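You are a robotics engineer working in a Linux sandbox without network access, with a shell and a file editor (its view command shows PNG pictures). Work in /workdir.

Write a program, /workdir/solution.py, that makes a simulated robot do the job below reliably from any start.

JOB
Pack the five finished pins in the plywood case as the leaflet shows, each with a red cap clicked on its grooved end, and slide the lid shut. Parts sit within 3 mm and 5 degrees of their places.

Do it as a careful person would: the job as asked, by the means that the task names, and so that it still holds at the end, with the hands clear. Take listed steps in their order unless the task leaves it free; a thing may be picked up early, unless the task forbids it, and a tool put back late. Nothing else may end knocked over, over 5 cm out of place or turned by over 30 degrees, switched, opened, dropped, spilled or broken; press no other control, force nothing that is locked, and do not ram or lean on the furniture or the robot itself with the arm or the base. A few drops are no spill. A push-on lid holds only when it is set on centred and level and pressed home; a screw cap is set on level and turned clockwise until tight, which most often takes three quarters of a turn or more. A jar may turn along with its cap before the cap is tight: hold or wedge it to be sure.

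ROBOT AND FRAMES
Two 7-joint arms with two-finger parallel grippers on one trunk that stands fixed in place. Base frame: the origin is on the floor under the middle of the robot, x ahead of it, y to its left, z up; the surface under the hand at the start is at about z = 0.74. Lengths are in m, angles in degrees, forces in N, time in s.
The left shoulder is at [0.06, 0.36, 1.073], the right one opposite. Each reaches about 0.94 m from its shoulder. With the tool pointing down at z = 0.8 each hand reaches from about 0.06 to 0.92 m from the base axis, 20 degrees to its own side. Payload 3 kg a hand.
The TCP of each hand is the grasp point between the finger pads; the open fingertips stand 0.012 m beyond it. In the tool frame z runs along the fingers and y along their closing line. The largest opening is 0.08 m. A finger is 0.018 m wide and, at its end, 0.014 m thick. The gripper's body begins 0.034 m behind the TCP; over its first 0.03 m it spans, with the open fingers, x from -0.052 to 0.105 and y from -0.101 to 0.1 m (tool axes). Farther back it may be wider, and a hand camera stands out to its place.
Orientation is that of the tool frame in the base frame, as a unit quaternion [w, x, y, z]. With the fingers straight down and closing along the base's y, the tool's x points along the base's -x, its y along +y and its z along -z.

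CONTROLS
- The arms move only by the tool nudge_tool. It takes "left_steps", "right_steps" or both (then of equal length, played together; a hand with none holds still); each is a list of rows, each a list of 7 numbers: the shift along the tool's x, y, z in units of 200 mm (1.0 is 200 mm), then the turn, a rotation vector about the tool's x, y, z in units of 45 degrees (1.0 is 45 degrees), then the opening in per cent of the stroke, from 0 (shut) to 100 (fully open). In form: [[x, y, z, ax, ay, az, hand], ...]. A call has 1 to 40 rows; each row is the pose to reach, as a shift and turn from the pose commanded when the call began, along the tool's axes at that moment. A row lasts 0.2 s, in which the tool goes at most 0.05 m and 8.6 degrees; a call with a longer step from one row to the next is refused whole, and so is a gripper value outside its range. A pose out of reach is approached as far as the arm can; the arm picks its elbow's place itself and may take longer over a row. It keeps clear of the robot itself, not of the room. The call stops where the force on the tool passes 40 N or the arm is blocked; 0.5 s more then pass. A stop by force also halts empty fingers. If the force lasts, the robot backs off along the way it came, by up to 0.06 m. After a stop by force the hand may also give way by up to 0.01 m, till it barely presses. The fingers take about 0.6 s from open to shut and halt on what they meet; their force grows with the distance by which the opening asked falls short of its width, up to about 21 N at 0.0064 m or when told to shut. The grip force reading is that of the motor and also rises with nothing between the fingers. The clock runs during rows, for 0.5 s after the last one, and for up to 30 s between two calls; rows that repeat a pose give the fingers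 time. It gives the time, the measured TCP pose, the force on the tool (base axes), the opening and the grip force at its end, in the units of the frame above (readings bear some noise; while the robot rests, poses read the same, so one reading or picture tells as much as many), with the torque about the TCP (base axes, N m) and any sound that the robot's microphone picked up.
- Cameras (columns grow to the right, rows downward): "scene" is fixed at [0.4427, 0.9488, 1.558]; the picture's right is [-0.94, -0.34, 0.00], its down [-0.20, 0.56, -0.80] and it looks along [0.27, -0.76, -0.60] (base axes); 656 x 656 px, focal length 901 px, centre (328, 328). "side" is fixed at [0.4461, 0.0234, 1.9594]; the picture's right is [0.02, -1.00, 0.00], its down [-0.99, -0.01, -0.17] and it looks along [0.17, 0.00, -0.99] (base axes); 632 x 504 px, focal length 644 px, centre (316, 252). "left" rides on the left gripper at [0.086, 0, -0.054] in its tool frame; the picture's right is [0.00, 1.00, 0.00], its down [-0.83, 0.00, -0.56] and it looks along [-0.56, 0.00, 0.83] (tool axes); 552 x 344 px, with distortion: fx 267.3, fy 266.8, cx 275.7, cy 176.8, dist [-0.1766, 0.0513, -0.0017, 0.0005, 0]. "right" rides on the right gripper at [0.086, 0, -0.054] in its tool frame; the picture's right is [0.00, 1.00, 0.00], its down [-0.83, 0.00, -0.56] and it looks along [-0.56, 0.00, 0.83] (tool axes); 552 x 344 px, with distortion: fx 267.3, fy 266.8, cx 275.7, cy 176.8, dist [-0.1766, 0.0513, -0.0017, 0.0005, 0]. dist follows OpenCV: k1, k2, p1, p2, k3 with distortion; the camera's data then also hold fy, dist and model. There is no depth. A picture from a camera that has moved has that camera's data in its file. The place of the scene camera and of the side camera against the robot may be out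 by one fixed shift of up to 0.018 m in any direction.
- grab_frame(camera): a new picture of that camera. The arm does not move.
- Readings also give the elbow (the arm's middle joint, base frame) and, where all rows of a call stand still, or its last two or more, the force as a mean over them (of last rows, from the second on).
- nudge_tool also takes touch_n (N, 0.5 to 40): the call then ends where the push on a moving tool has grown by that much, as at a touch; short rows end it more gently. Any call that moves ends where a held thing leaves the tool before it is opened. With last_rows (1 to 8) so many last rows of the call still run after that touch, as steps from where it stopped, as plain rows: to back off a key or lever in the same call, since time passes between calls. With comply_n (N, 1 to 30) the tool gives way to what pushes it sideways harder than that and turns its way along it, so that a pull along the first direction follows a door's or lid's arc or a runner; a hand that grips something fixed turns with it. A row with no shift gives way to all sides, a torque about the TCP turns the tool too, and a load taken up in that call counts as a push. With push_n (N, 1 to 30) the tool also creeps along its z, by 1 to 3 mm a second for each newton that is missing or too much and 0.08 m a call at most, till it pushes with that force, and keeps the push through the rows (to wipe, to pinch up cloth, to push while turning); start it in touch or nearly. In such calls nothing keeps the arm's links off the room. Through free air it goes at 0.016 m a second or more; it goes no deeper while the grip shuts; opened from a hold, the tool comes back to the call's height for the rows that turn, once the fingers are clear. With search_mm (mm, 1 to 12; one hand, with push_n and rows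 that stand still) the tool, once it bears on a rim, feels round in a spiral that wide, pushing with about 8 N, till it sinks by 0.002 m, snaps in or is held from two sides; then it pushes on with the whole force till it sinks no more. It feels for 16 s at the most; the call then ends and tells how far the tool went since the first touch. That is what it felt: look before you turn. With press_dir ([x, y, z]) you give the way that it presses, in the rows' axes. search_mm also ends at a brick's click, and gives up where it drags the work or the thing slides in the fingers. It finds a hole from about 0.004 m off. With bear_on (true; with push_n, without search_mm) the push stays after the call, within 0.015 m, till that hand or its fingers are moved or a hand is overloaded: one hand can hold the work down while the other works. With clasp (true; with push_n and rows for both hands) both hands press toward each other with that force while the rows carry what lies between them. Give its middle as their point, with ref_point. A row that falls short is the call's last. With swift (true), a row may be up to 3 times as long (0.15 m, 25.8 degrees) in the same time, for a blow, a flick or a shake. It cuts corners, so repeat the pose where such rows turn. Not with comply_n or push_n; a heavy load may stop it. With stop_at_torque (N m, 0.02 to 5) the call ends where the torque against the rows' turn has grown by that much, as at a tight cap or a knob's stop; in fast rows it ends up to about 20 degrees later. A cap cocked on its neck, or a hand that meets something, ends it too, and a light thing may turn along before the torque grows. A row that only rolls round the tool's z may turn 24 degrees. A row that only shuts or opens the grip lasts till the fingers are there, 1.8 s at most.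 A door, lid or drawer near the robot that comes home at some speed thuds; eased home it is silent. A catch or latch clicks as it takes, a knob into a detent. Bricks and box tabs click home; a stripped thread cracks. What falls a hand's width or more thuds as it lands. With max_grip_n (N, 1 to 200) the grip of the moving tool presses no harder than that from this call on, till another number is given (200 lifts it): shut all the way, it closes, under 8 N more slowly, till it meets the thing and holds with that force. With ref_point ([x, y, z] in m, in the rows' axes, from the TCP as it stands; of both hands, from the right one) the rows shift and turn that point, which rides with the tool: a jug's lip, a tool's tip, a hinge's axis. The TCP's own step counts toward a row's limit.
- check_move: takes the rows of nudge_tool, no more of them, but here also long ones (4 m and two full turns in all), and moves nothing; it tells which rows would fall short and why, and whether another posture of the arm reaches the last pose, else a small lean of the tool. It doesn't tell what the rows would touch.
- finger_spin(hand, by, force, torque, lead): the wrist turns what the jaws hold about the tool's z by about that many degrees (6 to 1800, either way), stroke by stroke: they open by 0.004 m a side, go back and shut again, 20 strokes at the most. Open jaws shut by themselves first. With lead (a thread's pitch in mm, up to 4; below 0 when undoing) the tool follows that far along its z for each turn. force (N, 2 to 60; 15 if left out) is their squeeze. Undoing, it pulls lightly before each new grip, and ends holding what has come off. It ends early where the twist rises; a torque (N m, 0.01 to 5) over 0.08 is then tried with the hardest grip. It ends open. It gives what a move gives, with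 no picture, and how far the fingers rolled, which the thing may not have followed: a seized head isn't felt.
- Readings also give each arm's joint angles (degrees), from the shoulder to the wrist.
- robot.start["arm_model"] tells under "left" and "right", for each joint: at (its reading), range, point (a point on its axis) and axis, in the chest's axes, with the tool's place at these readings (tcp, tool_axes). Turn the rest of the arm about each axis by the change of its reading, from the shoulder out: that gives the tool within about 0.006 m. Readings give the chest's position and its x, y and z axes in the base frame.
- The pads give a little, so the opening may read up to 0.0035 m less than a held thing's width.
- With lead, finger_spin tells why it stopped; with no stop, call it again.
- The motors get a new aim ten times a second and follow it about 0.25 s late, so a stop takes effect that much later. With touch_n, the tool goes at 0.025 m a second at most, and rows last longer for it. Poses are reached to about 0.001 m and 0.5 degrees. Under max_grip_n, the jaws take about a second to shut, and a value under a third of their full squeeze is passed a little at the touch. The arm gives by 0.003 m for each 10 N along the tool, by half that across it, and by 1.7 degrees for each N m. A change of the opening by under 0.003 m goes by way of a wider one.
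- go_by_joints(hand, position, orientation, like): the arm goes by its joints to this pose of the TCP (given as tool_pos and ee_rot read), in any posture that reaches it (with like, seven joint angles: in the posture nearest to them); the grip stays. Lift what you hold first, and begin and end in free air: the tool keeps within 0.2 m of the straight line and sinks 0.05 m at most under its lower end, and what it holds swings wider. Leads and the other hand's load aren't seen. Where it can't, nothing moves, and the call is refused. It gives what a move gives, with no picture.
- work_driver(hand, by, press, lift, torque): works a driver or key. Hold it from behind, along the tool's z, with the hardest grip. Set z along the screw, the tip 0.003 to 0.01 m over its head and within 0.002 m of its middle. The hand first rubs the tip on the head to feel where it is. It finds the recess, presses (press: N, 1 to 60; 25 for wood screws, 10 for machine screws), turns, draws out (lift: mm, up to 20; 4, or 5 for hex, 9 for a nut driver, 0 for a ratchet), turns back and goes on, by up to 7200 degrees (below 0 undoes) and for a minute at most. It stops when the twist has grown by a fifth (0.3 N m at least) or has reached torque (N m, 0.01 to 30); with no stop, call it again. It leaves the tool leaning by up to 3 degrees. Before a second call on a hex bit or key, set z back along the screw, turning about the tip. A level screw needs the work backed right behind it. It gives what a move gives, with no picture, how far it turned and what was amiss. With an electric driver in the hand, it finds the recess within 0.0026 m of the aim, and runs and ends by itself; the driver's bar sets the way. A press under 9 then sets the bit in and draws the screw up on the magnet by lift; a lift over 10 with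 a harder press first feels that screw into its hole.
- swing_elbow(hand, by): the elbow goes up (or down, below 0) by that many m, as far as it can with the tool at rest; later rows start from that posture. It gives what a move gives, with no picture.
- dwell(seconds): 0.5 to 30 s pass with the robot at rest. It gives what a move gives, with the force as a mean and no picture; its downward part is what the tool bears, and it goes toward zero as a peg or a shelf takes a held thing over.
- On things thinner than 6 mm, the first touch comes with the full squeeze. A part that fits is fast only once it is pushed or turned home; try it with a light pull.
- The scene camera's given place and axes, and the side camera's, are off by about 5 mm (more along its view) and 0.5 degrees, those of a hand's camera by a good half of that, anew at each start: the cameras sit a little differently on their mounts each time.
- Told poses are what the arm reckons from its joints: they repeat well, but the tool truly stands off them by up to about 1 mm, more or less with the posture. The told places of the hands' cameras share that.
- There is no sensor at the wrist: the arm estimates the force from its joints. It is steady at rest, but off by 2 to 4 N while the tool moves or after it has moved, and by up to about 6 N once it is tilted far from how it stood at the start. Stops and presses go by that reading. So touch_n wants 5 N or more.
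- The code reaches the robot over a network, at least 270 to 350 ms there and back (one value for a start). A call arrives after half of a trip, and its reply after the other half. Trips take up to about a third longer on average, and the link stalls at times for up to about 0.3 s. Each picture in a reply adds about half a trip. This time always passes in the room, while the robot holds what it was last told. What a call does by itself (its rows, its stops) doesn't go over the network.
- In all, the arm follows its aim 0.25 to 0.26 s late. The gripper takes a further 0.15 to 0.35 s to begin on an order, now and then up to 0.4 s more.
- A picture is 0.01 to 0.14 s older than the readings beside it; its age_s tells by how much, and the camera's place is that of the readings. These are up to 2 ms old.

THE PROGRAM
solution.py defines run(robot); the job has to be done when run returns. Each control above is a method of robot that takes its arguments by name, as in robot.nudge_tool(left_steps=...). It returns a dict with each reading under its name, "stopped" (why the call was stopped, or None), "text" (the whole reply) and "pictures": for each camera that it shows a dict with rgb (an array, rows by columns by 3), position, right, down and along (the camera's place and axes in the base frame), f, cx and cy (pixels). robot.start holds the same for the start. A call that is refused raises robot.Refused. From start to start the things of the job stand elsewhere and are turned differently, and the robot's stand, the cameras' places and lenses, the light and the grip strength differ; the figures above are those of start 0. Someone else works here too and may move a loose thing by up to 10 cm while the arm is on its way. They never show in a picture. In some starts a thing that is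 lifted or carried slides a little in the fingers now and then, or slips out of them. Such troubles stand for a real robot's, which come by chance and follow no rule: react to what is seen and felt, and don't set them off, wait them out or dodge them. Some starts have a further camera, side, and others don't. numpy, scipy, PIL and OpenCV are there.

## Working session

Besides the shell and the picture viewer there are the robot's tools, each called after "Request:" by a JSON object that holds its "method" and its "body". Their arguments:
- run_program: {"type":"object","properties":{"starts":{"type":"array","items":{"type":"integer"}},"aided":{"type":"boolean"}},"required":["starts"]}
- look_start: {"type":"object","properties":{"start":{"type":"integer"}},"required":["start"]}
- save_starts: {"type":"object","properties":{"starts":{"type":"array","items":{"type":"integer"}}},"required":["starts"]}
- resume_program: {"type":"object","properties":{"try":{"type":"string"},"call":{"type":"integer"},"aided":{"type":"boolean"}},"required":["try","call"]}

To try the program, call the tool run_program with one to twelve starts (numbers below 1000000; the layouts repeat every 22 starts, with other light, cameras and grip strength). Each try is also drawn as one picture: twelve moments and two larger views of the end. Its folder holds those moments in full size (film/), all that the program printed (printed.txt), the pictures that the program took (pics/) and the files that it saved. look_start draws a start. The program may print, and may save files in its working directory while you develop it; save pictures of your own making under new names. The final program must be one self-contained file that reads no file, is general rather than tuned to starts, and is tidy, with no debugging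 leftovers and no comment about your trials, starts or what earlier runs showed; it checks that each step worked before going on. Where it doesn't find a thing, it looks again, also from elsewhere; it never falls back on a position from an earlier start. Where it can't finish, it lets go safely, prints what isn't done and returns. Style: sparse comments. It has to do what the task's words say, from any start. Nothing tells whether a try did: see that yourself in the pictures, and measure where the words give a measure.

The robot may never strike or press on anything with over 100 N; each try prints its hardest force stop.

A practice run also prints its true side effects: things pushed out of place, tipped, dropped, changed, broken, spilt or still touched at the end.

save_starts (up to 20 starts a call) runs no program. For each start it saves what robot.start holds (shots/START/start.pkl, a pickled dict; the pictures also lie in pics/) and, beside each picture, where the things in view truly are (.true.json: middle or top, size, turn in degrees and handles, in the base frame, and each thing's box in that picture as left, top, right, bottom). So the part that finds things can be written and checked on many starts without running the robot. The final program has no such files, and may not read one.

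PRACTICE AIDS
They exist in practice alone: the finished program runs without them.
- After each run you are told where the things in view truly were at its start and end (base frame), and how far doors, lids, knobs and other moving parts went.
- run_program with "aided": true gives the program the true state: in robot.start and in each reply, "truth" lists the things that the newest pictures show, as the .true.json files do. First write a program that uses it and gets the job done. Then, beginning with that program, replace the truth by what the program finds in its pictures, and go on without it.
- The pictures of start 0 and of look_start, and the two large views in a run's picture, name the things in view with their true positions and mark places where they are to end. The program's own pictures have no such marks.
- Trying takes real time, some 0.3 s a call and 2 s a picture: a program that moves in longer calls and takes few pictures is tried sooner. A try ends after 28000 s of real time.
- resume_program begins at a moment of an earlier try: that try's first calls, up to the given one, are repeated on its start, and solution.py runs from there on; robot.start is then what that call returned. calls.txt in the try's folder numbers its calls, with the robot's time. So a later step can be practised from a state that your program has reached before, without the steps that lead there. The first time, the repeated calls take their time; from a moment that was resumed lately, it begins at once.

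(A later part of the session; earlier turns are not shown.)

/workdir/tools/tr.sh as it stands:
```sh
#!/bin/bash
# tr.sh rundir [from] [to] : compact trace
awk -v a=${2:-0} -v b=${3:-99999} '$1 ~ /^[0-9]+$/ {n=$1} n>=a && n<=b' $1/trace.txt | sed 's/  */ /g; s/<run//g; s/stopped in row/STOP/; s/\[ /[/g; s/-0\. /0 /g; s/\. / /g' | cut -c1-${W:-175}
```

Request:
{"method": "run_program", "body": {"starts": [232,233,234,235,236,237,238,239,240,241,242,243]}}

```text
start 232: the program ran to its end; ended at 675 s after 318 calls; force stops 0; side effects: none; picture: runs/042_start232/film.png
truly, at the start (base frame, m): plywood case middle [0.755, -0.026, 0.769], turned -97.0 degrees; beech comb middle [0.793, -0.25, 0.75], turned -91.0 degrees; black comb middle [0.833, 0.251, 0.748], turned -78.0 degrees; beech comb middle [0.889, -0.268, 0.75], turned -79.0 degrees; black comb middle [0.898, 0.194, 0.748], turned -83.0 degrees; finished steel pin middle [0.749, 0.314, 0.823], turned -95.0 degrees; finished steel pin middle [0.745, 0.269, 0.823], turned -95.0 degrees; finished steel pin middle [0.741, 0.224, 0.823], turned -95.0 degrees; finished steel pin middle [0.737, 0.179, 0.823], turned -95.0 degrees; finished steel pin middle [0.733, 0.134, 0.823], turned -95.0 degrees; sliding plywood lid middle [0.646, -0.302, 0.752], turned -103.0 degrees; red end cap middle [0.727, 0.384, 0.749], turned -78.0 degrees; red end cap middle [0.578, 0.316, 0.749], turned -115.0 degrees; red end cap middle [0.668, 0.278, 0.749], turned -66.0 degrees; red end cap middle [0.63, 0.194, 0.749], turned -76.0 degrees; red end cap middle [0.639, 0.127, 0.749], turned -122.0 degrees
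truly, at the end (base frame, m): plywood case middle [0.753, -0.026, 0.769], turned -97.0 degrees; beech comb middle [0.791, -0.032, 0.756], turned -97.0 degrees; black comb middle [0.791, -0.032, 0.775], turned -97.0 degrees; beech comb middle [0.716, -0.022, 0.756], turned -97.0 degrees; black comb middle [0.716, -0.022, 0.775], turned -97.0 degrees; finished steel pin middle [0.76, 0.037, 0.766], turned -97.0 degrees; finished steel pin middle [0.744, -0.09, 0.766], turned -97.0 degrees; finished steel pin middle [0.757, 0.005, 0.766], turned -97.0 degrees; finished steel pin middle [0.749, -0.058, 0.766], turned -97.0 degrees; finished steel pin middle [0.752, -0.027, 0.766], turned -97.0 degrees; sliding plywood lid middle [0.749, -0.026, 0.798], turned -97.0 degrees; red end cap middle [0.817, -0.067, 0.766], turned 83.0 degrees; red end cap middle [0.829, 0.028, 0.766], turned -97.0 degrees; red end cap middle [0.813, -0.099, 0.766], turned -97.0 degrees; red end cap middle [0.825, -0.004, 0.766], turned -97.0 degrees; red end cap middle [0.82, -0.035, 0.766], turned -97.0 degrees

start 233: the program ran to its end; ended at 1083 s after 505 calls; force stops 0; side effects: none; picture: runs/042_start233/film.png
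truly, at the start (base frame, m): plywood case middle [0.787, -0.019, 0.769], turned -121.0 degrees; beech comb middle [0.882, -0.287, 0.75], turned -87.0 degrees; black comb middle [0.802, 0.249, 0.748], turned -77.0 degrees; beech comb middle [0.81, -0.294, 0.75], turned -78.0 degrees; black comb middle [0.861, 0.258, 0.748], turned -96.0 degrees; finished steel pin middle [0.717, 0.364, 0.823], turned -94.0 degrees; finished steel pin middle [0.714, 0.319, 0.823], turned -94.0 degrees; finished steel pin middle [0.711, 0.274, 0.823], turned -94.0 degrees; finished steel pin middle [0.709, 0.229, 0.823], turned -94.0 degrees; finished steel pin middle [0.706, 0.184, 0.823], turned -94.0 degrees; sliding plywood lid middle [0.683, -0.371, 0.752], turned -93.0 degrees; red end cap middle [0.589, 0.315, 0.749], turned -55.0 degrees; red end cap middle [0.569, 0.261, 0.749], turned -99.0 degrees; red end cap middle [0.568, 0.181, 0.749], turned -84.0 degrees; red end cap middle [0.622, 0.097, 0.749], turned -92.0 degrees; red end cap middle [0.635, 0.133, 0.749], turned -65.0 degrees
truly, at the end (base frame, m): plywood case middle [0.687, -0.048, 0.769], turned -90.0 degrees; beech comb middle [0.649, -0.048, 0.756], turned -90.0 degrees; black comb middle [0.725, -0.048, 0.775], turned -90.0 degrees; beech comb middle [0.726, -0.048, 0.756], turned -90.0 degrees; black comb middle [0.65, -0.048, 0.775], turned -90.0 degrees; finished steel pin middle [0.688, 0.016, 0.766], turned -90.0 degrees; finished steel pin middle [0.688, -0.112, 0.766], turned -90.0 degrees; finished steel pin middle [0.688, -0.016, 0.766], turned -90.0 degrees; finished steel pin middle [0.688, -0.08, 0.766], turned -90.0 degrees; finished steel pin middle [0.688, -0.048, 0.766], turned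 -90.0 degrees; sliding plywood lid middle [0.683, -0.048, 0.798], turned -90.0 degrees; red end cap middle [0.757, -0.016, 0.766], turned 90.0 degrees; red end cap middle [0.757, 0.016, 0.766], turned -90.0 degrees; red end cap middle [0.757, -0.112, 0.766], turned -90.0 degrees; red end cap middle [0.757, -0.08, 0.766], turned 90.0 degrees; red end cap middle [0.757, -0.048, 0.766], turned -90.0 degrees
[322] Setback: the lid does not shut.
[364] Setback: the lid does not shut.
[406] Setback: the lid does not shut.
[448] Setback: the lid does not shut.
[490] Setback: the lid does not shut.
[492] Setback: the lid left the fingers.
[499] Setback: the right arm did not get there (stopped in row 14 (right hand): the arm was blocked; the commanded pose is now the measured one).
[502] Setback: the right arm did not get there (stopped in row 13 (right hand): the arm was blocked; the commanded pose is now the measured one).
[505] Setback: the right arm did not get there (stopped in row 12 (right hand): the arm was blocked (forearm on something outside); the commanded pose is now the measured one).
[505] Not done, as there were too many setbacks. Still to go in: 1 x lid.

start 234: the program ran to its end; ended at 757 s after 341 calls; force stops 0; side effects: none; picture: runs/042_start234/film.png
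truly, at the start (base frame, m): plywood case middle [0.781, -0.022, 0.769], turned -118.0 degrees; beech comb middle [0.782, -0.263, 0.75], turned -92.0 degrees; black comb middle [0.852, 0.252, 0.748], turned -89.0 degrees; beech comb middle [0.932, -0.261, 0.75], turned -77.0 degrees; black comb middle [0.907, 0.217, 0.748], turned -101.0 degrees; finished steel pin middle [0.7, 0.338, 0.823], turned -84.0 degrees; finished steel pin middle [0.705, 0.294, 0.823], turned -84.0 degrees; finished steel pin middle [0.71, 0.249, 0.823], turned -84.0 degrees; finished steel pin middle [0.715, 0.204, 0.823], turned -84.0 degrees; finished steel pin middle [0.72, 0.159, 0.823], turned -84.0 degrees; sliding plywood lid middle [0.657, -0.318, 0.752], turned -80.0 degrees; red end cap middle [0.678, 0.394, 0.749], turned -79.0 degrees; red end cap middle [0.563, 0.237, 0.749], turned -61.0 degrees; red end cap middle [0.55, 0.168, 0.749], turned -87.0 degrees; red end cap middle [0.627, 0.214, 0.749], turned -124.0 degrees; red end cap middle [0.626, 0.055, 0.749], turned -70.0 degrees
truly, at the end (base frame, m): plywood case middle [0.78, -0.022, 0.769], turned -118.0 degrees; beech comb middle [0.813, -0.04, 0.756], turned -118.0 degrees; black comb middle [0.814, -0.04, 0.775], turned 62.0 degrees; beech comb middle [0.746, -0.004, 0.756], turned 62.0 degrees; black comb middle [0.747, -0.005, 0.775], turned -118.0 degrees; finished steel pin middle [0.809, 0.035, 0.766], turned -118.0 degrees; finished steel pin middle [0.748, -0.078, 0.766], turned -118.0 degrees; finished steel pin middle [0.794, 0.007, 0.766], turned -118.0 degrees; finished steel pin middle [0.763, -0.049, 0.766], turned -118.0 degrees; finished steel pin middle [0.778, -0.021, 0.766], turned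 -118.0 degrees; sliding plywood lid middle [0.776, -0.02, 0.798], turned -118.0 degrees; red end cap middle [0.839, -0.054, 0.766], turned 62.0 degrees; red end cap middle [0.809, -0.11, 0.766], turned -118.0 degrees; red end cap middle [0.87, 0.003, 0.766], turned -118.0 degrees; red end cap middle [0.824, -0.082, 0.766], turned -118.0 degrees; red end cap middle [0.855, -0.026, 0.766], turned -118.0 degrees

start 235: the program ran to its end; ended at 700 s after 315 calls; force stops 0; side effects: none; picture: runs/042_start235/film.png
truly, at the start (base frame, m): plywood case middle [0.752, -0.009, 0.769], turned -93.0 degrees; beech comb middle [0.802, -0.239, 0.75], turned -89.0 degrees; black comb middle [0.81, 0.206, 0.748], turned -101.0 degrees; beech comb middle [0.87, -0.289, 0.75], turned -68.0 degrees; black comb middle [0.866, 0.27, 0.748], turned -94.0 degrees; finished steel pin middle [0.724, 0.316, 0.823], turned -96.0 degrees; finished steel pin middle [0.719, 0.271, 0.823], turned -96.0 degrees; finished steel pin middle [0.714, 0.227, 0.823], turned -96.0 degrees; finished steel pin middle [0.71, 0.182, 0.823], turned -96.0 degrees; finished steel pin middle [0.705, 0.137, 0.823], turned -96.0 degrees; sliding plywood lid middle [0.659, -0.261, 0.752], turned -84.0 degrees; red end cap middle [0.701, 0.411, 0.749], turned -63.0 degrees; red end cap middle [0.64, 0.286, 0.749], turned -69.0 degrees; red end cap middle [0.633, 0.118, 0.749], turned -88.0 degrees; red end cap middle [0.586, 0.218, 0.749], turned -115.0 degrees; red end cap middle [0.576, 0.084, 0.749], turned -53.0 degrees
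truly, at the end (base frame, m): plywood case middle [0.75, -0.011, 0.769], turned -93.0 degrees; beech comb middle [0.788, -0.013, 0.756], turned -93.0 degrees; black comb middle [0.788, -0.013, 0.775], turned -93.0 degrees; beech comb middle [0.712, -0.009, 0.756], turned 87.0 degrees; black comb middle [0.712, -0.009, 0.775], turned -93.0 degrees; finished steel pin middle [0.754, 0.053, 0.766], turned -93.0 degrees; finished steel pin middle [0.746, -0.075, 0.766], turned -93.0 degrees; finished steel pin middle [0.751, 0.021, 0.766], turned -93.0 degrees; finished steel pin middle [0.748, -0.043, 0.766], turned -93.0 degrees; finished steel pin middle [0.749, -0.011, 0.766], turned -93.0 degrees; sliding plywood lid middle [0.746, -0.01, 0.798], turned -93.0 degrees; red end cap middle [0.815, -0.079, 0.766], turned -93.0 degrees; red end cap middle [0.82, 0.017, 0.766], turned -93.0 degrees; red end cap middle [0.818, -0.015, 0.766], turned -93.0 degrees; red end cap middle [0.823, 0.049, 0.766], turned -93.0 degrees; red end cap middle [0.817, -0.047, 0.766], turned 87.0 degrees

start 236: the program ran to its end; ended at 718 s after 345 calls; force stops 0; side effects: none; picture: runs/042_start236/film.png
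truly, at the start (base frame, m): plywood case middle [0.793, -0.028, 0.769], turned -112.0 degrees; beech comb middle [0.802, -0.269, 0.75], turned -89.0 degrees; black comb middle [0.915, 0.241, 0.748], turned -94.0 degrees; beech comb middle [0.893, -0.25, 0.75], turned -112.0 degrees; black comb middle [0.82, 0.246, 0.748], turned -64.0 degrees; finished steel pin middle [0.719, 0.351, 0.823], turned -97.0 degrees; finished steel pin middle [0.713, 0.307, 0.823], turned -97.0 degrees; finished steel pin middle [0.708, 0.262, 0.823], turned -97.0 degrees; finished steel pin middle [0.703, 0.217, 0.823], turned -97.0 degrees; finished steel pin middle [0.697, 0.173, 0.823], turned -97.0 degrees; sliding plywood lid middle [0.67, -0.324, 0.752], turned -83.0 degrees; red end cap middle [0.592, 0.269, 0.749], turned -105.0 degrees; red end cap middle [0.631, 0.316, 0.749], turned -66.0 degrees; red end cap middle [0.585, 0.23, 0.749], turned -85.0 degrees; red end cap middle [0.582, 0.153, 0.749], turned -71.0 degrees; red end cap middle [0.614, 0.195, 0.749], turned -97.0 degrees
truly, at the end (base frame, m): plywood case middle [0.791, -0.026, 0.769], turned -111.0 degrees; beech comb middle [0.827, -0.04, 0.756], turned -111.0 degrees; black comb middle [0.756, -0.012, 0.775], turned -111.0 degrees; beech comb middle [0.756, -0.012, 0.756], turned -111.0 degrees; black comb middle [0.826, -0.04, 0.775], turned -111.0 degrees; finished steel pin middle [0.815, 0.034, 0.766], turned -111.0 degrees; finished steel pin middle [0.768, -0.085, 0.766], turned -111.0 degrees; finished steel pin middle [0.803, 0.004, 0.766], turned -111.0 degrees; finished steel pin middle [0.779, -0.055, 0.766], turned -111.0 degrees; finished steel pin middle [0.792, -0.026, 0.766],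 turned -111.0 degrees; sliding plywood lid middle [0.787, -0.024, 0.798], turned -111.0 degrees; red end cap middle [0.856, -0.051, 0.766], turned -111.0 degrees; red end cap middle [0.879, 0.008, 0.766], turned -112.0 degrees; red end cap middle [0.843, -0.081, 0.766], turned -112.0 degrees; red end cap middle [0.867, -0.021, 0.766], turned -112.0 degrees; red end cap middle [0.832, -0.111, 0.766], turned -111.0 degrees
[117] Setback: the cap did not click.

start 237: the program ran to its end; ended at 667 s after 313 calls; force stops 0; side effects: none; picture: runs/042_start237/film.png
truly, at the start (base frame, m): plywood case middle [0.809, -0.049, 0.769], turned -89.0 degrees; beech comb middle [0.673, -0.127, 0.75], turned -108.0 degrees; black comb middle [0.818, 0.266, 0.748], turned -83.0 degrees; beech comb middle [0.824, -0.255, 0.75], turned -119.0 degrees; black comb middle [0.87, 0.156, 0.748], turned -90.0 degrees; finished steel pin middle [0.745, 0.3, 0.823], turned -100.0 degrees; finished steel pin middle [0.737, 0.256, 0.823], turned -100.0 degrees; finished steel pin middle [0.729, 0.211, 0.823], turned -100.0 degrees; finished steel pin middle [0.72, 0.167, 0.823], turned -100.0 degrees; finished steel pin middle [0.712, 0.123, 0.823], turned -100.0 degrees; sliding plywood lid middle [0.642, -0.359, 0.752], turned -98.0 degrees; red end cap middle [0.644, 0.358, 0.749], turned -111.0 degrees; red end cap middle [0.598, 0.236, 0.749], turned -95.0 degrees; red end cap middle [0.616, 0.293, 0.749], turned -87.0 degrees; red end cap middle [0.599, 0.071, 0.749], turned -76.0 degrees; red end cap middle [0.555, 0.095, 0.749], turned -68.0 degrees
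truly, at the end (base frame, m): plywood case middle [0.807, -0.049, 0.769], turned -89.0 degrees; beech comb middle [0.845, -0.048, 0.756], turned -89.0 degrees; black comb middle [0.844, -0.048, 0.775], turned 91.0 degrees; beech comb middle [0.769, -0.049, 0.756], turned -89.0 degrees; black comb middle [0.769, -0.049, 0.775], turned -89.0 degrees; finished steel pin middle [0.805, 0.015, 0.766], turned -89.0 degrees; finished steel pin middle [0.807, -0.112, 0.766], turned -89.0 degrees; finished steel pin middle [0.806, -0.016, 0.766], turned -89.0 degrees; finished steel pin middle [0.807, -0.08, 0.766], turned -89.0 degrees; finished steel pin middle [0.806, -0.048, 0.766], turned -89.0 degrees; sliding plywood lid middle [0.802, -0.048, 0.798], turned -89.0 degrees; red end cap middle [0.875, -0.015, 0.766], turned -89.0 degrees; red end cap middle [0.874, 0.017, 0.766], turned -89.0 degrees; red end cap middle [0.876, -0.111, 0.766], turned -89.0 degrees; red end cap middle [0.875, -0.047, 0.766], turned 91.0 degrees; red end cap middle [0.876, -0.079, 0.766], turned -89.0 degrees

start 238: the program ran to its end; ended at 1158 s after 477 calls; force stops 0; side effects: none; picture: runs/042_start238/film.png
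truly, at the start (base frame, m): plywood case middle [0.777, -0.028, 0.769], turned -99.0 degrees; beech comb middle [0.784, -0.276, 0.75], turned -91.0 degrees; black comb middle [0.84, 0.227, 0.748], turned -86.0 degrees; beech comb middle [0.871, -0.292, 0.75], turned -59.0 degrees; black comb middle [0.927, 0.236, 0.748], turned -80.0 degrees; finished steel pin middle [0.748, 0.301, 0.823], turned -87.0 degrees; finished steel pin middle [0.751, 0.256, 0.823], turned -87.0 degrees; finished steel pin middle [0.753, 0.211, 0.823], turned -87.0 degrees; finished steel pin middle [0.756, 0.166, 0.823], turned -87.0 degrees; finished steel pin middle [0.758, 0.121, 0.823], turned -87.0 degrees; sliding plywood lid middle [0.643, -0.258, 0.752], turned -90.0 degrees; red end cap middle [0.68, 0.299, 0.749], turned -124.0 degrees; red end cap middle [0.565, 0.26, 0.749], turned -109.0 degrees; red end cap middle [0.567, 0.166, 0.749], turned -54.0 degrees; red end cap middle [0.634, 0.251, 0.749], turned -91.0 degrees; red end cap middle [0.555, 0.082, 0.749], turned -105.0 degrees
truly, at the end (base frame, m): plywood case middle [0.834, -0.051, 0.769], turned -99.0 degrees; beech comb middle [0.871, -0.056, 0.756], turned -99.0 degrees; black comb middle [0.871, -0.056, 0.775], turned -99.0 degrees; beech comb middle [0.796, -0.045, 0.756], turned 81.0 degrees; black comb middle [0.796, -0.045, 0.775], turned -99.0 degrees; finished steel pin middle [0.84, 0.013, 0.766], turned -99.0 degrees; finished steel pin middle [0.823, -0.114, 0.766], turned -99.0 degrees; finished steel pin middle [0.837, -0.019, 0.766], turned -99.0 degrees; finished steel pin middle [0.826, -0.082, 0.766], turned -99.0 degrees; finished steel pin middle [0.832, -0.051, 0.766], turned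 -99.0 degrees; sliding plywood lid middle [0.829, -0.051, 0.798], turned -99.0 degrees; red end cap middle [0.894, -0.092, 0.766], turned -99.0 degrees; red end cap middle [0.905, -0.029, 0.766], turned -99.0 degrees; red end cap middle [0.909, 0.003, 0.766], turned 81.0 degrees; red end cap middle [0.891, -0.124, 0.766], turned -99.0 degrees; red end cap middle [0.9, -0.061, 0.766], turned -99.0 degrees
[22] Setback: the case is not where it was.
[68] Setback: the beech comb left the fingers.
[280] Setback: not all is in its place after the capped pin was let go.
[336] Setback: the black comb left the fingers.
[358] Setback: the black comb left the fingers.
[377] Setback: the black comb left the fingers.
[417] Setback: the black comb left the fingers.

start 239: the program ran to its end; ended at 710 s after 331 calls; force stops 0; side effects: none; picture: runs/042_start239/film.png
truly, at the start (base frame, m): plywood case middle [0.763, -0.044, 0.769], turned -82.0 degrees; beech comb middle [0.79, -0.263, 0.75], turned -88.0 degrees; black comb middle [0.829, 0.262, 0.748], turned -104.0 degrees; beech comb middle [0.919, -0.218, 0.75], turned -87.0 degrees; black comb middle [0.9, 0.198, 0.748], turned -83.0 degrees; finished steel pin middle [0.741, 0.364, 0.823], turned -89.0 degrees; finished steel pin middle [0.742, 0.319, 0.823], turned -89.0 degrees; finished steel pin middle [0.743, 0.274, 0.823], turned -89.0 degrees; finished steel pin middle [0.744, 0.229, 0.823], turned -89.0 degrees; finished steel pin middle [0.746, 0.184, 0.823], turned -89.0 degrees; sliding plywood lid middle [0.632, -0.31, 0.752], turned -88.0 degrees; red end cap middle [0.758, 0.424, 0.749], turned -102.0 degrees; red end cap middle [0.58, 0.308, 0.749], turned -102.0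 degrees; red end cap middle [0.587, 0.113, 0.749], turned -101.0 degrees; red end cap middle [0.617, 0.24, 0.749], turned -106.0 degrees; red end cap middle [0.604, 0.021, 0.749], turned -54.0 degrees
truly, at the end (base frame, m): plywood case middle [0.761, -0.044, 0.769], turned -82.0 degrees; beech comb middle [0.798, -0.039, 0.756], turned -82.0 degrees; black comb middle [0.798, -0.039, 0.775], turned -82.0 degrees; beech comb middle [0.723, -0.049, 0.756], turned -82.0 degrees; black comb middle [0.723, -0.049, 0.775], turned -82.0 degrees; finished steel pin middle [0.751, 0.019, 0.766], turned -82.0 degrees; finished steel pin middle [0.769, -0.108, 0.766], turned -82.0 degrees; finished steel pin middle [0.756, -0.012, 0.766], turned -82.0 degrees; finished steel pin middle [0.764, -0.076, 0.766], turned -82.0 degrees; finished steel pin middle [0.759, -0.044, 0.766], turned -82.0 degrees; sliding plywood lid middle [0.756, -0.045, 0.798], turned -82.0 degrees; red end cap middle [0.832, -0.066, 0.766], turned 98.0 degrees; red end cap middle [0.837, -0.098, 0.766], turned -82.0 degrees; red end cap middle [0.824, -0.003, 0.766], turned -82.0 degrees; red end cap middle [0.82, 0.029, 0.766], turned -82.0 degrees; red end cap middle [0.827, -0.035, 0.766], turned -82.0 degrees

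start 240: the program ran to its end; ended at 1003 s after 430 calls; force stops 0; side effects: none; picture: runs/042_start240/film.png
truly, at the start (base frame, m): plywood case middle [0.753, -0.026, 0.769], turned -110.0 degrees; beech comb middle [0.811, -0.246, 0.75], turned -87.0 degrees; black comb middle [0.842, 0.211, 0.748], turned -90.0 degrees; beech comb middle [0.848, -0.266, 0.75], turned -89.0 degrees; black comb middle [0.931, 0.225, 0.748], turned -105.0 degrees; finished steel pin middle [0.763, 0.375, 0.823], turned -88.0 degrees; finished steel pin middle [0.764, 0.33, 0.823], turned -88.0 degrees; finished steel pin middle [0.766, 0.285, 0.823], turned -88.0 degrees; finished steel pin middle [0.767, 0.24, 0.823], turned -88.0 degrees; finished steel pin middle [0.768, 0.195, 0.823], turned -88.0 degrees; sliding plywood lid middle [0.68, -0.325, 0.752], turned -96.0 degrees; red end cap middle [0.688, 0.219, 0.749], turned -124.0 degrees; red end cap middle [0.585, 0.324, 0.749], turned -114.0 degrees; red end cap middle [0.627, 0.267, 0.749], turned -81.0 degrees; red end cap middle [0.635, 0.216, 0.749], turned -96.0 degrees; red end cap middle [0.608, 0.116, 0.749], turned -105.0 degrees
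truly, at the end (base frame, m): plywood case middle [0.752, -0.025, 0.769], turned -110.0 degrees; beech comb middle [0.717, -0.013, 0.756], turned -110.0 degrees; black comb middle [0.788, -0.039, 0.775], turned 70.0 degrees; beech comb middle [0.788, -0.039, 0.756], turned -110.0 degrees; black comb middle [0.717, -0.013, 0.775], turned -110.0 degrees; finished steel pin middle [0.774, 0.034, 0.766], turned -110.0 degrees; finished steel pin middle [0.729, -0.086, 0.766], turned -110.0 degrees; finished steel pin middle [0.763, 0.004, 0.766], turned -110.0 degrees; finished steel pin middle [0.74, -0.055, 0.766], turned -110.0 degrees; finished steel pin middle [0.751, -0.025, 0.766], turned -110.0 degrees; sliding plywood lid middle [0.748, -0.024, 0.798], turned -110.0 degrees; red end cap middle [0.805, -0.079, 0.766], turned -110.0 degrees; red end cap middle [0.839, 0.011, 0.766], turned -110.0 degrees; red end cap middle [0.828, -0.019, 0.766], turned -110.0 degrees; red end cap middle [0.794, -0.109, 0.766], turned -110.0 degrees; red end cap middle [0.816, -0.049, 0.766], turned -110.0 degrees
[36] Setback: the beech comb left the fingers.
[53] Setback: the beech comb is not where it was.
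[344] Setback: the black comb left the fingers.

start 241: the program ran to its end; ended at 783 s after 348 calls; force stops 0; side effects: none; picture: runs/042_start241/film.png
truly, at the start (base frame, m): plywood case middle [0.81, -0.049, 0.769], turned -89.0 degrees; beech comb middle [0.797, -0.25, 0.75], turned -90.0 degrees; black comb middle [0.846, 0.232, 0.748], turned -90.0 degrees; beech comb middle [0.852, -0.273, 0.75], turned -72.0 degrees; black comb middle [0.891, 0.155, 0.748], turned -101.0 degrees; finished steel pin middle [0.765, 0.33, 0.823], turned -105.0 degrees; finished steel pin middle [0.754, 0.287, 0.823], turned -105.0 degrees; finished steel pin middle [0.742, 0.243, 0.823], turned -105.0 degrees; finished steel pin middle [0.731, 0.2, 0.823], turned -105.0 degrees; finished steel pin middle [0.72, 0.156, 0.823], turned -105.0 degrees; sliding plywood lid middle [0.656, -0.368, 0.752], turned -73.0 degrees; red end cap middle [0.589, 0.306, 0.749], turned -71.0 degrees; red end cap middle [0.556, 0.185, 0.749], turned -96.0 degrees; red end cap middle [0.598, 0.256, 0.749], turned -107.0 degrees; red end cap middle [0.647, 0.083, 0.749], turned -71.0 degrees; red end cap middle [0.596, 0.028, 0.749], turned -58.0 degrees
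truly, at the end (base frame, m): plywood case middle [0.808, -0.049, 0.769], turned -88.0 degrees; beech comb middle [0.845, -0.047, 0.756], turned -88.0 degrees; black comb middle [0.845, -0.047, 0.775], turned -88.0 degrees; beech comb middle [0.769, -0.05, 0.756], turned -88.0 degrees; black comb middle [0.77, -0.049, 0.775], turned 92.0 degrees; finished steel pin middle [0.802, 0.015, 0.766], turned -88.0 degrees; finished steel pin middle [0.805, -0.113, 0.766], turned -88.0 degrees; finished steel pin middle [0.803, -0.017, 0.766], turned -88.0 degrees; finished steel pin middle [0.805, -0.081, 0.766], turned -88.0 degrees; finished steel pin middle [0.804, -0.049, 0.766], turned -88.0 degrees; sliding plywood lid middle [0.803, -0.048, 0.798], turned -88.0 degrees; red end cap middle [0.872, -0.015, 0.766], turned -88.0 degrees; red end cap middle [0.871, 0.017, 0.766], turned -88.0 degrees; red end cap middle [0.874, -0.111, 0.766], turned -88.0 degrees; red end cap middle [0.873, -0.047, 0.766], turned 92.0 degrees; red end cap middle [0.874, -0.079, 0.766], turned -88.0 degrees
[275] Setback: the fingers met something behind the black comb.

start 242: the program ran to its end; ended at 729 s after 321 calls; force stops 0; side effects: none; picture: runs/042_start242/film.png
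truly, at the start (base frame, m): plywood case middle [0.792, -0.037, 0.769], turned -96.0 degrees; beech comb middle [0.912, -0.25, 0.75], turned -95.0 degrees; black comb middle [0.847, 0.217, 0.748], turned -91.0 degrees; beech comb middle [0.847, -0.279, 0.75], turned -111.0 degrees; black comb middle [0.881, 0.178, 0.748], turned -89.0 degrees; finished steel pin middle [0.72, 0.37, 0.823], turned -78.0 degrees; finished steel pin middle [0.73, 0.326, 0.823], turned -78.0 degrees; finished steel pin middle [0.739, 0.282, 0.823], turned -78.0 degrees; finished steel pin middle [0.749, 0.238, 0.823], turned -78.0 degrees; finished steel pin middle [0.758, 0.194, 0.823], turned -78.0 degrees; sliding plywood lid middle [0.666, -0.317, 0.752], turned -100.0 degrees; red end cap middle [0.57, 0.32, 0.749], turned -119.0 degrees; red end cap middle [0.557, 0.226, 0.749], turned -90.0 degrees; red end cap middle [0.591, 0.239, 0.749], turned -77.0 degrees; red end cap middle [0.581, 0.14, 0.749], turned -96.0 degrees; red end cap middle [0.631, 0.091, 0.749], turned -105.0 degrees
truly, at the end (base frame, m): plywood case middle [0.789, -0.037, 0.769], turned -96.0 degrees; beech comb middle [0.751, -0.033, 0.756], turned -96.0 degrees; black comb middle [0.827, -0.041, 0.775], turned 84.0 degrees; beech comb middle [0.827, -0.041, 0.756], turned -96.0 degrees; black comb middle [0.751, -0.033, 0.775], turned 84.0 degrees; finished steel pin middle [0.796, 0.027, 0.766], turned -96.0 degrees; finished steel pin middle [0.782, -0.101, 0.766], turned -96.0 degrees; finished steel pin middle [0.793, -0.005, 0.766], turned -96.0 degrees; finished steel pin middle [0.785, -0.069, 0.766], turned -96.0 degrees; finished steel pin middle [0.789, -0.037, 0.766], turned -96.0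 degrees; sliding plywood lid middle [0.785, -0.036, 0.798], turned -96.0 degrees; red end cap middle [0.861, -0.012, 0.766], turned -96.0 degrees; red end cap middle [0.864, 0.019, 0.766], turned -96.0 degrees; red end cap middle [0.851, -0.108, 0.766], turned -96.0 degrees; red end cap middle [0.854, -0.076, 0.766], turned -96.0 degrees; red end cap middle [0.857, -0.044, 0.766], turned -96.0 degrees

start 243: the program ran to its end; ended at 684 s after 321 calls; force stops 0; side effects: none; picture: runs/042_start243/film.png
truly, at the start (base frame, m): plywood case middle [0.751, -0.005, 0.769], turned -105.0 degrees; beech comb middle [0.789, -0.263, 0.75], turned -87.0 degrees; black comb middle [0.837, 0.239, 0.748], turned -89.0 degrees; beech comb middle [0.849, -0.267, 0.75], turned -95.0 degrees; black comb middle [0.919, 0.182, 0.748], turned -115.0 degrees; finished steel pin middle [0.739, 0.336, 0.823], turned -83.0 degrees; finished steel pin middle [0.744, 0.291, 0.823], turned -83.0 degrees; finished steel pin middle [0.75, 0.246, 0.823], turned -83.0 degrees; finished steel pin middle [0.755, 0.202, 0.823], turned -83.0 degrees; finished steel pin middle [0.76, 0.157, 0.823], turned -83.0 degrees; sliding plywood lid middle [0.661, -0.351, 0.752], turned -76.0 degrees; red end cap middle [0.555, 0.202, 0.749], turned -107.0 degrees; red end cap middle [0.607, 0.297, 0.749], turned -100.0 degrees; red end cap middle [0.558, 0.162, 0.749], turned -83.0 degrees; red end cap middle [0.66, 0.259, 0.749], turned -119.0 degrees; red end cap middle [0.594, 0.078, 0.749], turned -56.0 degrees
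truly, at the end (base frame, m): plywood case middle [0.749, -0.005, 0.769], turned -105.0 degrees; beech comb middle [0.785, -0.014, 0.756], turned -105.0 degrees; black comb middle [0.785, -0.014, 0.775], turned -105.0 degrees; beech comb middle [0.712, 0.005, 0.756], turned -105.0 degrees; black comb middle [0.712, 0.005, 0.775], turned 75.0 degrees; finished steel pin middle [0.765, 0.057, 0.766], turned -105.0 degrees; finished steel pin middle [0.732, -0.067, 0.766], turned -105.0 degrees; finished steel pin middle [0.757, 0.026, 0.766], turned -105.0 degrees; finished steel pin middle [0.74, -0.035, 0.766], turned -105.0 degrees; finished steel pin middle [0.749, -0.005, 0.766], turned -105.0 degrees; sliding plywood lid middle [0.745, -0.003, 0.798], turned -105.0 degrees; red end cap middle [0.806, -0.053, 0.766], turned -105.0 degrees; red end cap middle [0.832, 0.039, 0.766], turned -105.0 degrees; red end cap middle [0.823, 0.008, 0.766], turned 75.0 degrees; red end cap middle [0.799, -0.084, 0.766], turned -105.0 degrees; red end cap middle [0.815, -0.022, 0.766], turned 75.0 degrees
```

```bash
cd /workdir; W=190 tools/tr.sh runs/042_start233 300 335; echo ...; W=230 tools/tr.sh runs/042_start233 486 506
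```

```text
300 LOOK l check_packed<pack_comb drift [-0.4 -0.1 -0.4]
 fit confirm<check_packed<pack_comb case [679.9 -48.2 0 0 0 0.3] d [-1.7 6.5 0 0 0 -0.5] 0.88 
 fit offset<sits<review capped pin [605.5 -48.8 26.3 -126.9 -0.3 -127.4] d [0 0.3 1.7 0 0.2 0 ] 0.79 
 fit offset<sits<review black comb [641.9 -48.5 26.6 -0.2 0.2 0.2] d [0.1 -0.1 -0.4 -0.2 0.2 0 ] 0.95 
 SNAP 300 lid 9
301 638.1 l travel<park<go [501 480.4 309.9] yaw -0.1 [-0.1 -0.1] w 19.1 F [-0.2 1.2 -0.8] q 12 -16 -26 137 -8 57 -9 
302 641.9 r travel<go<grasp [609.6 -368.4 69.5] yaw 86.8 [-0.2 -0.1] w 40.1 F [1.1 0.3 -1.3] q 2 26 -3 127 2 27 -89 
303 LOOK r confirm<grasp<take drift [0.1 0 -0.3]
 fit confirm<grasp<take lid [682.3 -371.8 0 0 0 -3.1] d [1 0.1 0 0 0 -0.1] 0.76 
 fit find<confirm<grasp lid [682.3 -371.8 0 0 0 -3.1] d [-1 -1.9 0 0 0 0.9] 0.76 
304 644.1 r grasp<take<tackle [610.7 -368.3 47.2] yaw 86.8 [0.3 0.2] w 40.1 F [0.8 0.9 -2.7] q 1 29 -2 126 3 25 -90 
305 646.2 r grasp<take<tackle [611.1 -368 20.6] yaw 87.2 [-0.3 0.2] w 40.1 F [1.2 -0.9 -1.3] q 1 33 -2 125 2 22 -89 
306 647.6 r set_jaws<close_on<grasp [611.1 -368 20.5] yaw 87.2 [-0.3 0 ] w 15.5 F [1 -0.5 -2.3] q 1 33 -2 125 2 22 -89 
307 649.2 r lift<take<tackle [610.4 -368.1 60.2] yaw 87.1 [-0.3 0.2] w 15.5 F [-0.7 -0.4 -1 ] q 1 28 -2 126 1 26 -89 
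308 652.7 r travel<go<hover [674.3 -48.3 127.7] yaw 90.3 [0.2 -0.1] w 15.5 F [-0.5 -0.9 -2.2] q 24 38 4 94 -3 48 -62 
309 LOOK r hover<shut_lid drift [-0.2 -0.1 0 ]
 fit check_load<hover<shut_lid lid [745.2 -47.7 108.3 1.5 -0.1 -0.1] d [0 0.7 -0.4 0.1 -1.1 0.4] 0.83 
 fit confirm<hover<shut_lid case [677.4 -48.4 0 0 0 0.1] d [-2.5 -0.2 0 0 0 -0.2] 0.92 
310 658.2 r shut_lid [441.1 -48.8 80 ] yaw 90.5 [-1.5 1.8] w 15.5 F [0.3 -1.4 -2.5] q 33 19 6 137 -4 27 -48 
311 LOOK r shut_lid drift [-0.4 -0.1 0.2]
 fit check_load<shut_lid lid [511.3 -49.2 58.4 -0.5 1.7 0.2] d [0.8 0.1 -0.3 0.1 0.3 -0.1] 0.92 
312 662.7 r shut_lid [441.1 -48 71.2] yaw 90.6 [-0.6 1.7] w 15.5 F [1.2 -0.3 0.1] q 32 20 6 137 -4 25 -49 
313 665.5 r shut_lid [488.9 -48.5 68.3] yaw 90.2 [-1 1.8] w 15.8 F [-0.4 -0.1 0 ] q 30 24 5 129 -4 28 -52 
314 667.0 r shut_lid [488.1 -47.2 65.9] yaw 90.2 [-1 1.1] w 20.8 F [-0.4 -1.2 -0.7] q 31 25 5 130 -5 27 -51 
315 672.6 r shut_lid [605.3 -47.2 65.1] yaw 90.3 [-1.1 0.5] w 20.8 F [0.3 0.4 0.3] q 27 36 3 108 -4 36 -58 
316 673.8 r set_jaws<close_on<shut_lid [605.2 -47 65.1] yaw 90.3 [-1.1 0 ] w 15.5 F [-0.1 0.5 -1.2] q 28 36 2 108 -4 36 -57 
317 LOOK r shut_lid drift [-0.2 0 -0.3]
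 fit confirm<shut_lid case [685.3 -48.1 0 0 0 0.2] d [7.9 0.2 0 0 0 0.1] 0.94 
 fit offset<sits<shut_lid lid [675.9 -48.1 46.6 0.1 0.1 0 ] d [-5.1 0.1 0.4 0.1 0.1 -0.2] 0.79 
318 676.4 r shut_lid [613.8 -48.1 65.6] yaw 91.0 [-0.8 0.2] w 15.8 F [-1.8 0.1 -0.2] q 27 37 3 107 -4 37 -59 
319 LOOK r shut_lid drift [-0.1 -0.1 0.1]
 fit confirm<shut_lid case [692.8 -48.7 0 0 0 0.8] d [7.5 -0.6 0 0 0 0.6] 0.96 
 fit offset<sits<shut_lid lid [684.7 -49 47.9 0.4 -0.4 0.6] d [-3.9 -0.2 1.7 0.4 -0.4 -0.2] 0.91 
320 678.9 r shut_lid [622.2 -49.2 65.8] yaw 90.9 [-0.9 0.4] w 15.8 F [-2.2 -0.4 -1.8] q 26 38 3 105 -4 38 -59 
321 LOOK r shut_lid drift [-0.5 -0.1 0 ]
 fit confirm<shut_lid case [701 -49.1 0 0 0 0.9] d [8.2 -0.5 0 0 0 0.1] 0.99 
 fit offset<sits<shut_lid lid [692.9 -49.3 46.7 0 0.3 0.7] d [-3.9 -0.1 0.5 0 0.3 -0.3] 0.81 
322 681.3 r shut_lid [629.5 -49.9 65.4] yaw 91.0 [-0.7 0.1] w 15.8 F [-3.9 -0.5 0.1] q 26 39 3 104 -4 38 -60 
##### Setback: the lid does not shut.
323 689.0 r lift<draw_back [465.8 -53.4 65.2] yaw 91.0 [-0.6 -0.2] w 15.5 F [1 -0.2 -0.9] q 32 22 5 135 -6 23 -49 
324 690.8 r lift<draw_back [465.6 -53.4 105.8] yaw 91.0 [-0.6 -0.1] w 15.5 F [0.8 0 -1 ] q 31 16 6 136 -5 28 -50 
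325 692.6 r rise<draw_back [464.7 -52.8 224.9] yaw 91.0 [-0.8 0 ] w 15.5 F [0.6 0.9 -1.4] q 30 2 8 133 -1 45 -53 
326 696.5 r travel<go<view [801.1 -328.7 260.7] yaw 90.4 [-0.1 -0.1] w 15.5 F [1.3 -0.6 -2.1] q 7 40 -6 71 4 70 -90 
327 LOOK r view<survey<doubt drift [-0.6 0 0 ]
328 701.5 r travel<go<view [545.8 -239.7 278.9] yaw -0.1 [0.2 -0.3] w 15.5 F [2.2 -0.4 -1.4] q 24 -5 -10 132 -1 52 15 
329 LOOK r view<survey<doubt drift [-0.7 0.1 -0.4]
 fit find<collect<survey case [705.4 -48.3 0 0 0 0.9] d [-2.6 -6.9 0 0 0 0.9] 0.89 
330 707.3 r travel<go<put_down [562.8 -269.1 40.7] yaw 90.0 [-0.2 0.4] w 15.5 F [-0.8 -2.1 -1.8] q 18 26 -6 133 8 21 -85 
331 709.3 r put_down<empty_hands [564 -269.5 20.6] yaw 89.9 [0.1 -0.1] w 15.5 F [0.6 -0.3 -1.2] q 16 30 -5 132 8 18 -86 
332 710.7 r set_jaws<let_go<put_down [564.1 -269.4 20.5] yaw 89.9 [-0.1 -0.1] w 25.6 F [-0.4 0.7 -0.3] q 16 30 -5 132 8 18 -86 
333 712.5 r let_go<put_down<empty_hands [564.1 -269.1 59.6] yaw 89.9 [0.1 -0.1] w 25.6 F [-0.7 -0.3 -1.5] q 17 24 -6 134 7 22 -84 
 SNAP 333 lid 9
334 715.7 r travel<go<grasp [621.5 -50 98.6] yaw 90.6 [-0.1 0.1] w 31.5 F [1.1 0 -1.8] q 32 34 -4 106 3 40 -64 
335 LOOK r confirm<grasp<bring_case drift [-0.4 -0.2 -0.2]
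 fit confirm<grasp<bring_case case [704.9 -49.9 0 0 0 0.8] d [-0.5 -1.6 0 0 0 -0.1] 0.92 
...
486 1043.1 r shut_lid [609 -47.8 65.4] yaw 89.8 [-1 0.2] w 15.8 F [-3.3 -1.1 -0.4] q 57 42 -29 106 29 40 -78 
487 LOOK r shut_lid drift [-0.1 0 0 ]
 fit confirm<shut_lid case [683.1 -49.8 0 0 0 -0.4] d [2.3 0.7 0 0 0 0.1] 0.78 
488 1045.3 r shut_lid [611.9 -49.2 65.3] yaw 90.0 [-1 0.2] w 15.8 F [-1.7 1.8 0 ] q 57 42 -29 106 29 40 -78 
489 LOOK r shut_lid drift [-0.3 -0.2 0 ]
 fit confirm<shut_lid case [686.2 -50.3 0 0 0 -0.1] d [3.1 -0.5 0 0 0 0.2] 0.77 
490 1047.6 r shut_lid [615.6 -48.8 65.6] yaw 90.0 [-1.3 0.2] w 15.8 F [-2.2 -1.3 -0.1] q 57 42 -29 105 28 41 -78 
##### Setback: the lid does not shut.
491 1049.6 r lift<draw_back [615.5 -49.3 104.9] yaw 90.0 [-1.4 0.4] w 18.7 F [-0.2 0.2 -14.3] q 58 38 -31 106 25 44 -76 
492 1051.2 r rise<draw_back [617.4 -49.1 206.2] yaw 89.9 [-0.8 -1 ] w 0.0 F [2 -0.8 0 ] q 63 28 -37 106 20 52 -73 thud STOP 4 (right hand): the held thing left the tool; the commanded pose is now the measured one
##### Setback: the lid left the fingers.
493 1052.6 r set_jaws<let_go<draw_back [617.3 -48.7 203.7] yaw 89.9 [-1.1 -0.9] w 10.1 F [1.9 -0.2 0.4] q 63 28 -37 106 20 52 -73 
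494 1054.2 r let_go<draw_back [616.5 -48.6 234 ] yaw 89.9 [-1.1 -0.9] w 10.1 F [1.1 0.6 -1.1] q 63 26 -38 105 17 56 -71 
495 1057.5 r travel<go<view [799.8 -330.3 258.9] yaw 89.8 [-0.1 -0.1] w 79.8 F [1.2 1.4 -1.4] q 27 45 -37 70 27 73 -100 
496 LOOK r view<survey<doubt drift [-0.7 0.2 -0.1]
 fit find<collect<survey case [686.6 -46.3 0 0 0 0 ] d [0.6 -2 0 0 0 0 ] 0.74 
 SNAP 496 hunt lid
497 1062.5 r travel<go<look_round [631.2 -51.3 260.2] yaw 0.0 [0.3 0.1] w 79.8 F [-0.8 0.3 -1.7] q 75 33 -56 99 31 64 10 
498 LOOK r look_round<hunt<account drift [-0.4 -0.2 0.1]
499 1066.6 r travel<park<go [500 -477.8 312.1] yaw 0.2 [0 -0.5] w 79.8 F [-0.2 -0.2 -0.6] q 56 -36 -64 136 -36 66 12 STOP 14 (right hand): the arm was blocked; the commanded pose is now the measured one
##### Setback: the right arm did not get there (STOP 14 (right hand): the arm was blocked; the commanded pose is now the measured one).
 SNAP 499 hunt lid
500 1070.3 r travel<go<look_round [630.8 -50.4 259.2] yaw 0.0 [0.2 0.3] w 79.8 F [0.4 1.4 0.1] q 75 34 -56 99 31 64 10 
501 LOOK r look_round<hunt<account drift [-0.4 -0.3 0.1]
502 1074.4 r travel<park<go [504.2 -465.3 310.4] yaw 0.2 [-0.1 -0.1] w 79.8 F [0.7 0.6 0.6] q 58 -36 -65 136 -36 66 14 STOP 13 (right hand): the arm was blocked; the commanded pose is now the measured one
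##### Setback: the right arm did not get there (STOP 13 (right hand): the arm was blocked; the commanded pose is now the measured one).
 SNAP 502 hunt lid
503 1078.1 r travel<go<look_round [630.7 -50.4 259.2] yaw 0.1 [-0.1 0.1] w 79.8 F [1.9 0.2 0.5] q 158 -38 -118 98 -36 67 50 
504 LOOK r look_round<hunt<account drift [-0.3 -0.1 -0.1]
505 1082.5 r travel<park<go [526 -390 304.] yaw 0.0 [0.1 -0.1] w 79.8 F [2.1 0.2 -1.2] q 69 -33 -67 134 -34 64 22 STOP 12 (right hand): the arm was blocked (forearm on something outside); the commanded pose is now the measured one
##### Setback: the right arm did not get there (STOP 12 (right hand): the arm was blocked (forearm on something outside); the commanded pose is now the measured one).
##### Not done, as there were too many setbacks Still to go in: 1 x lid.
```

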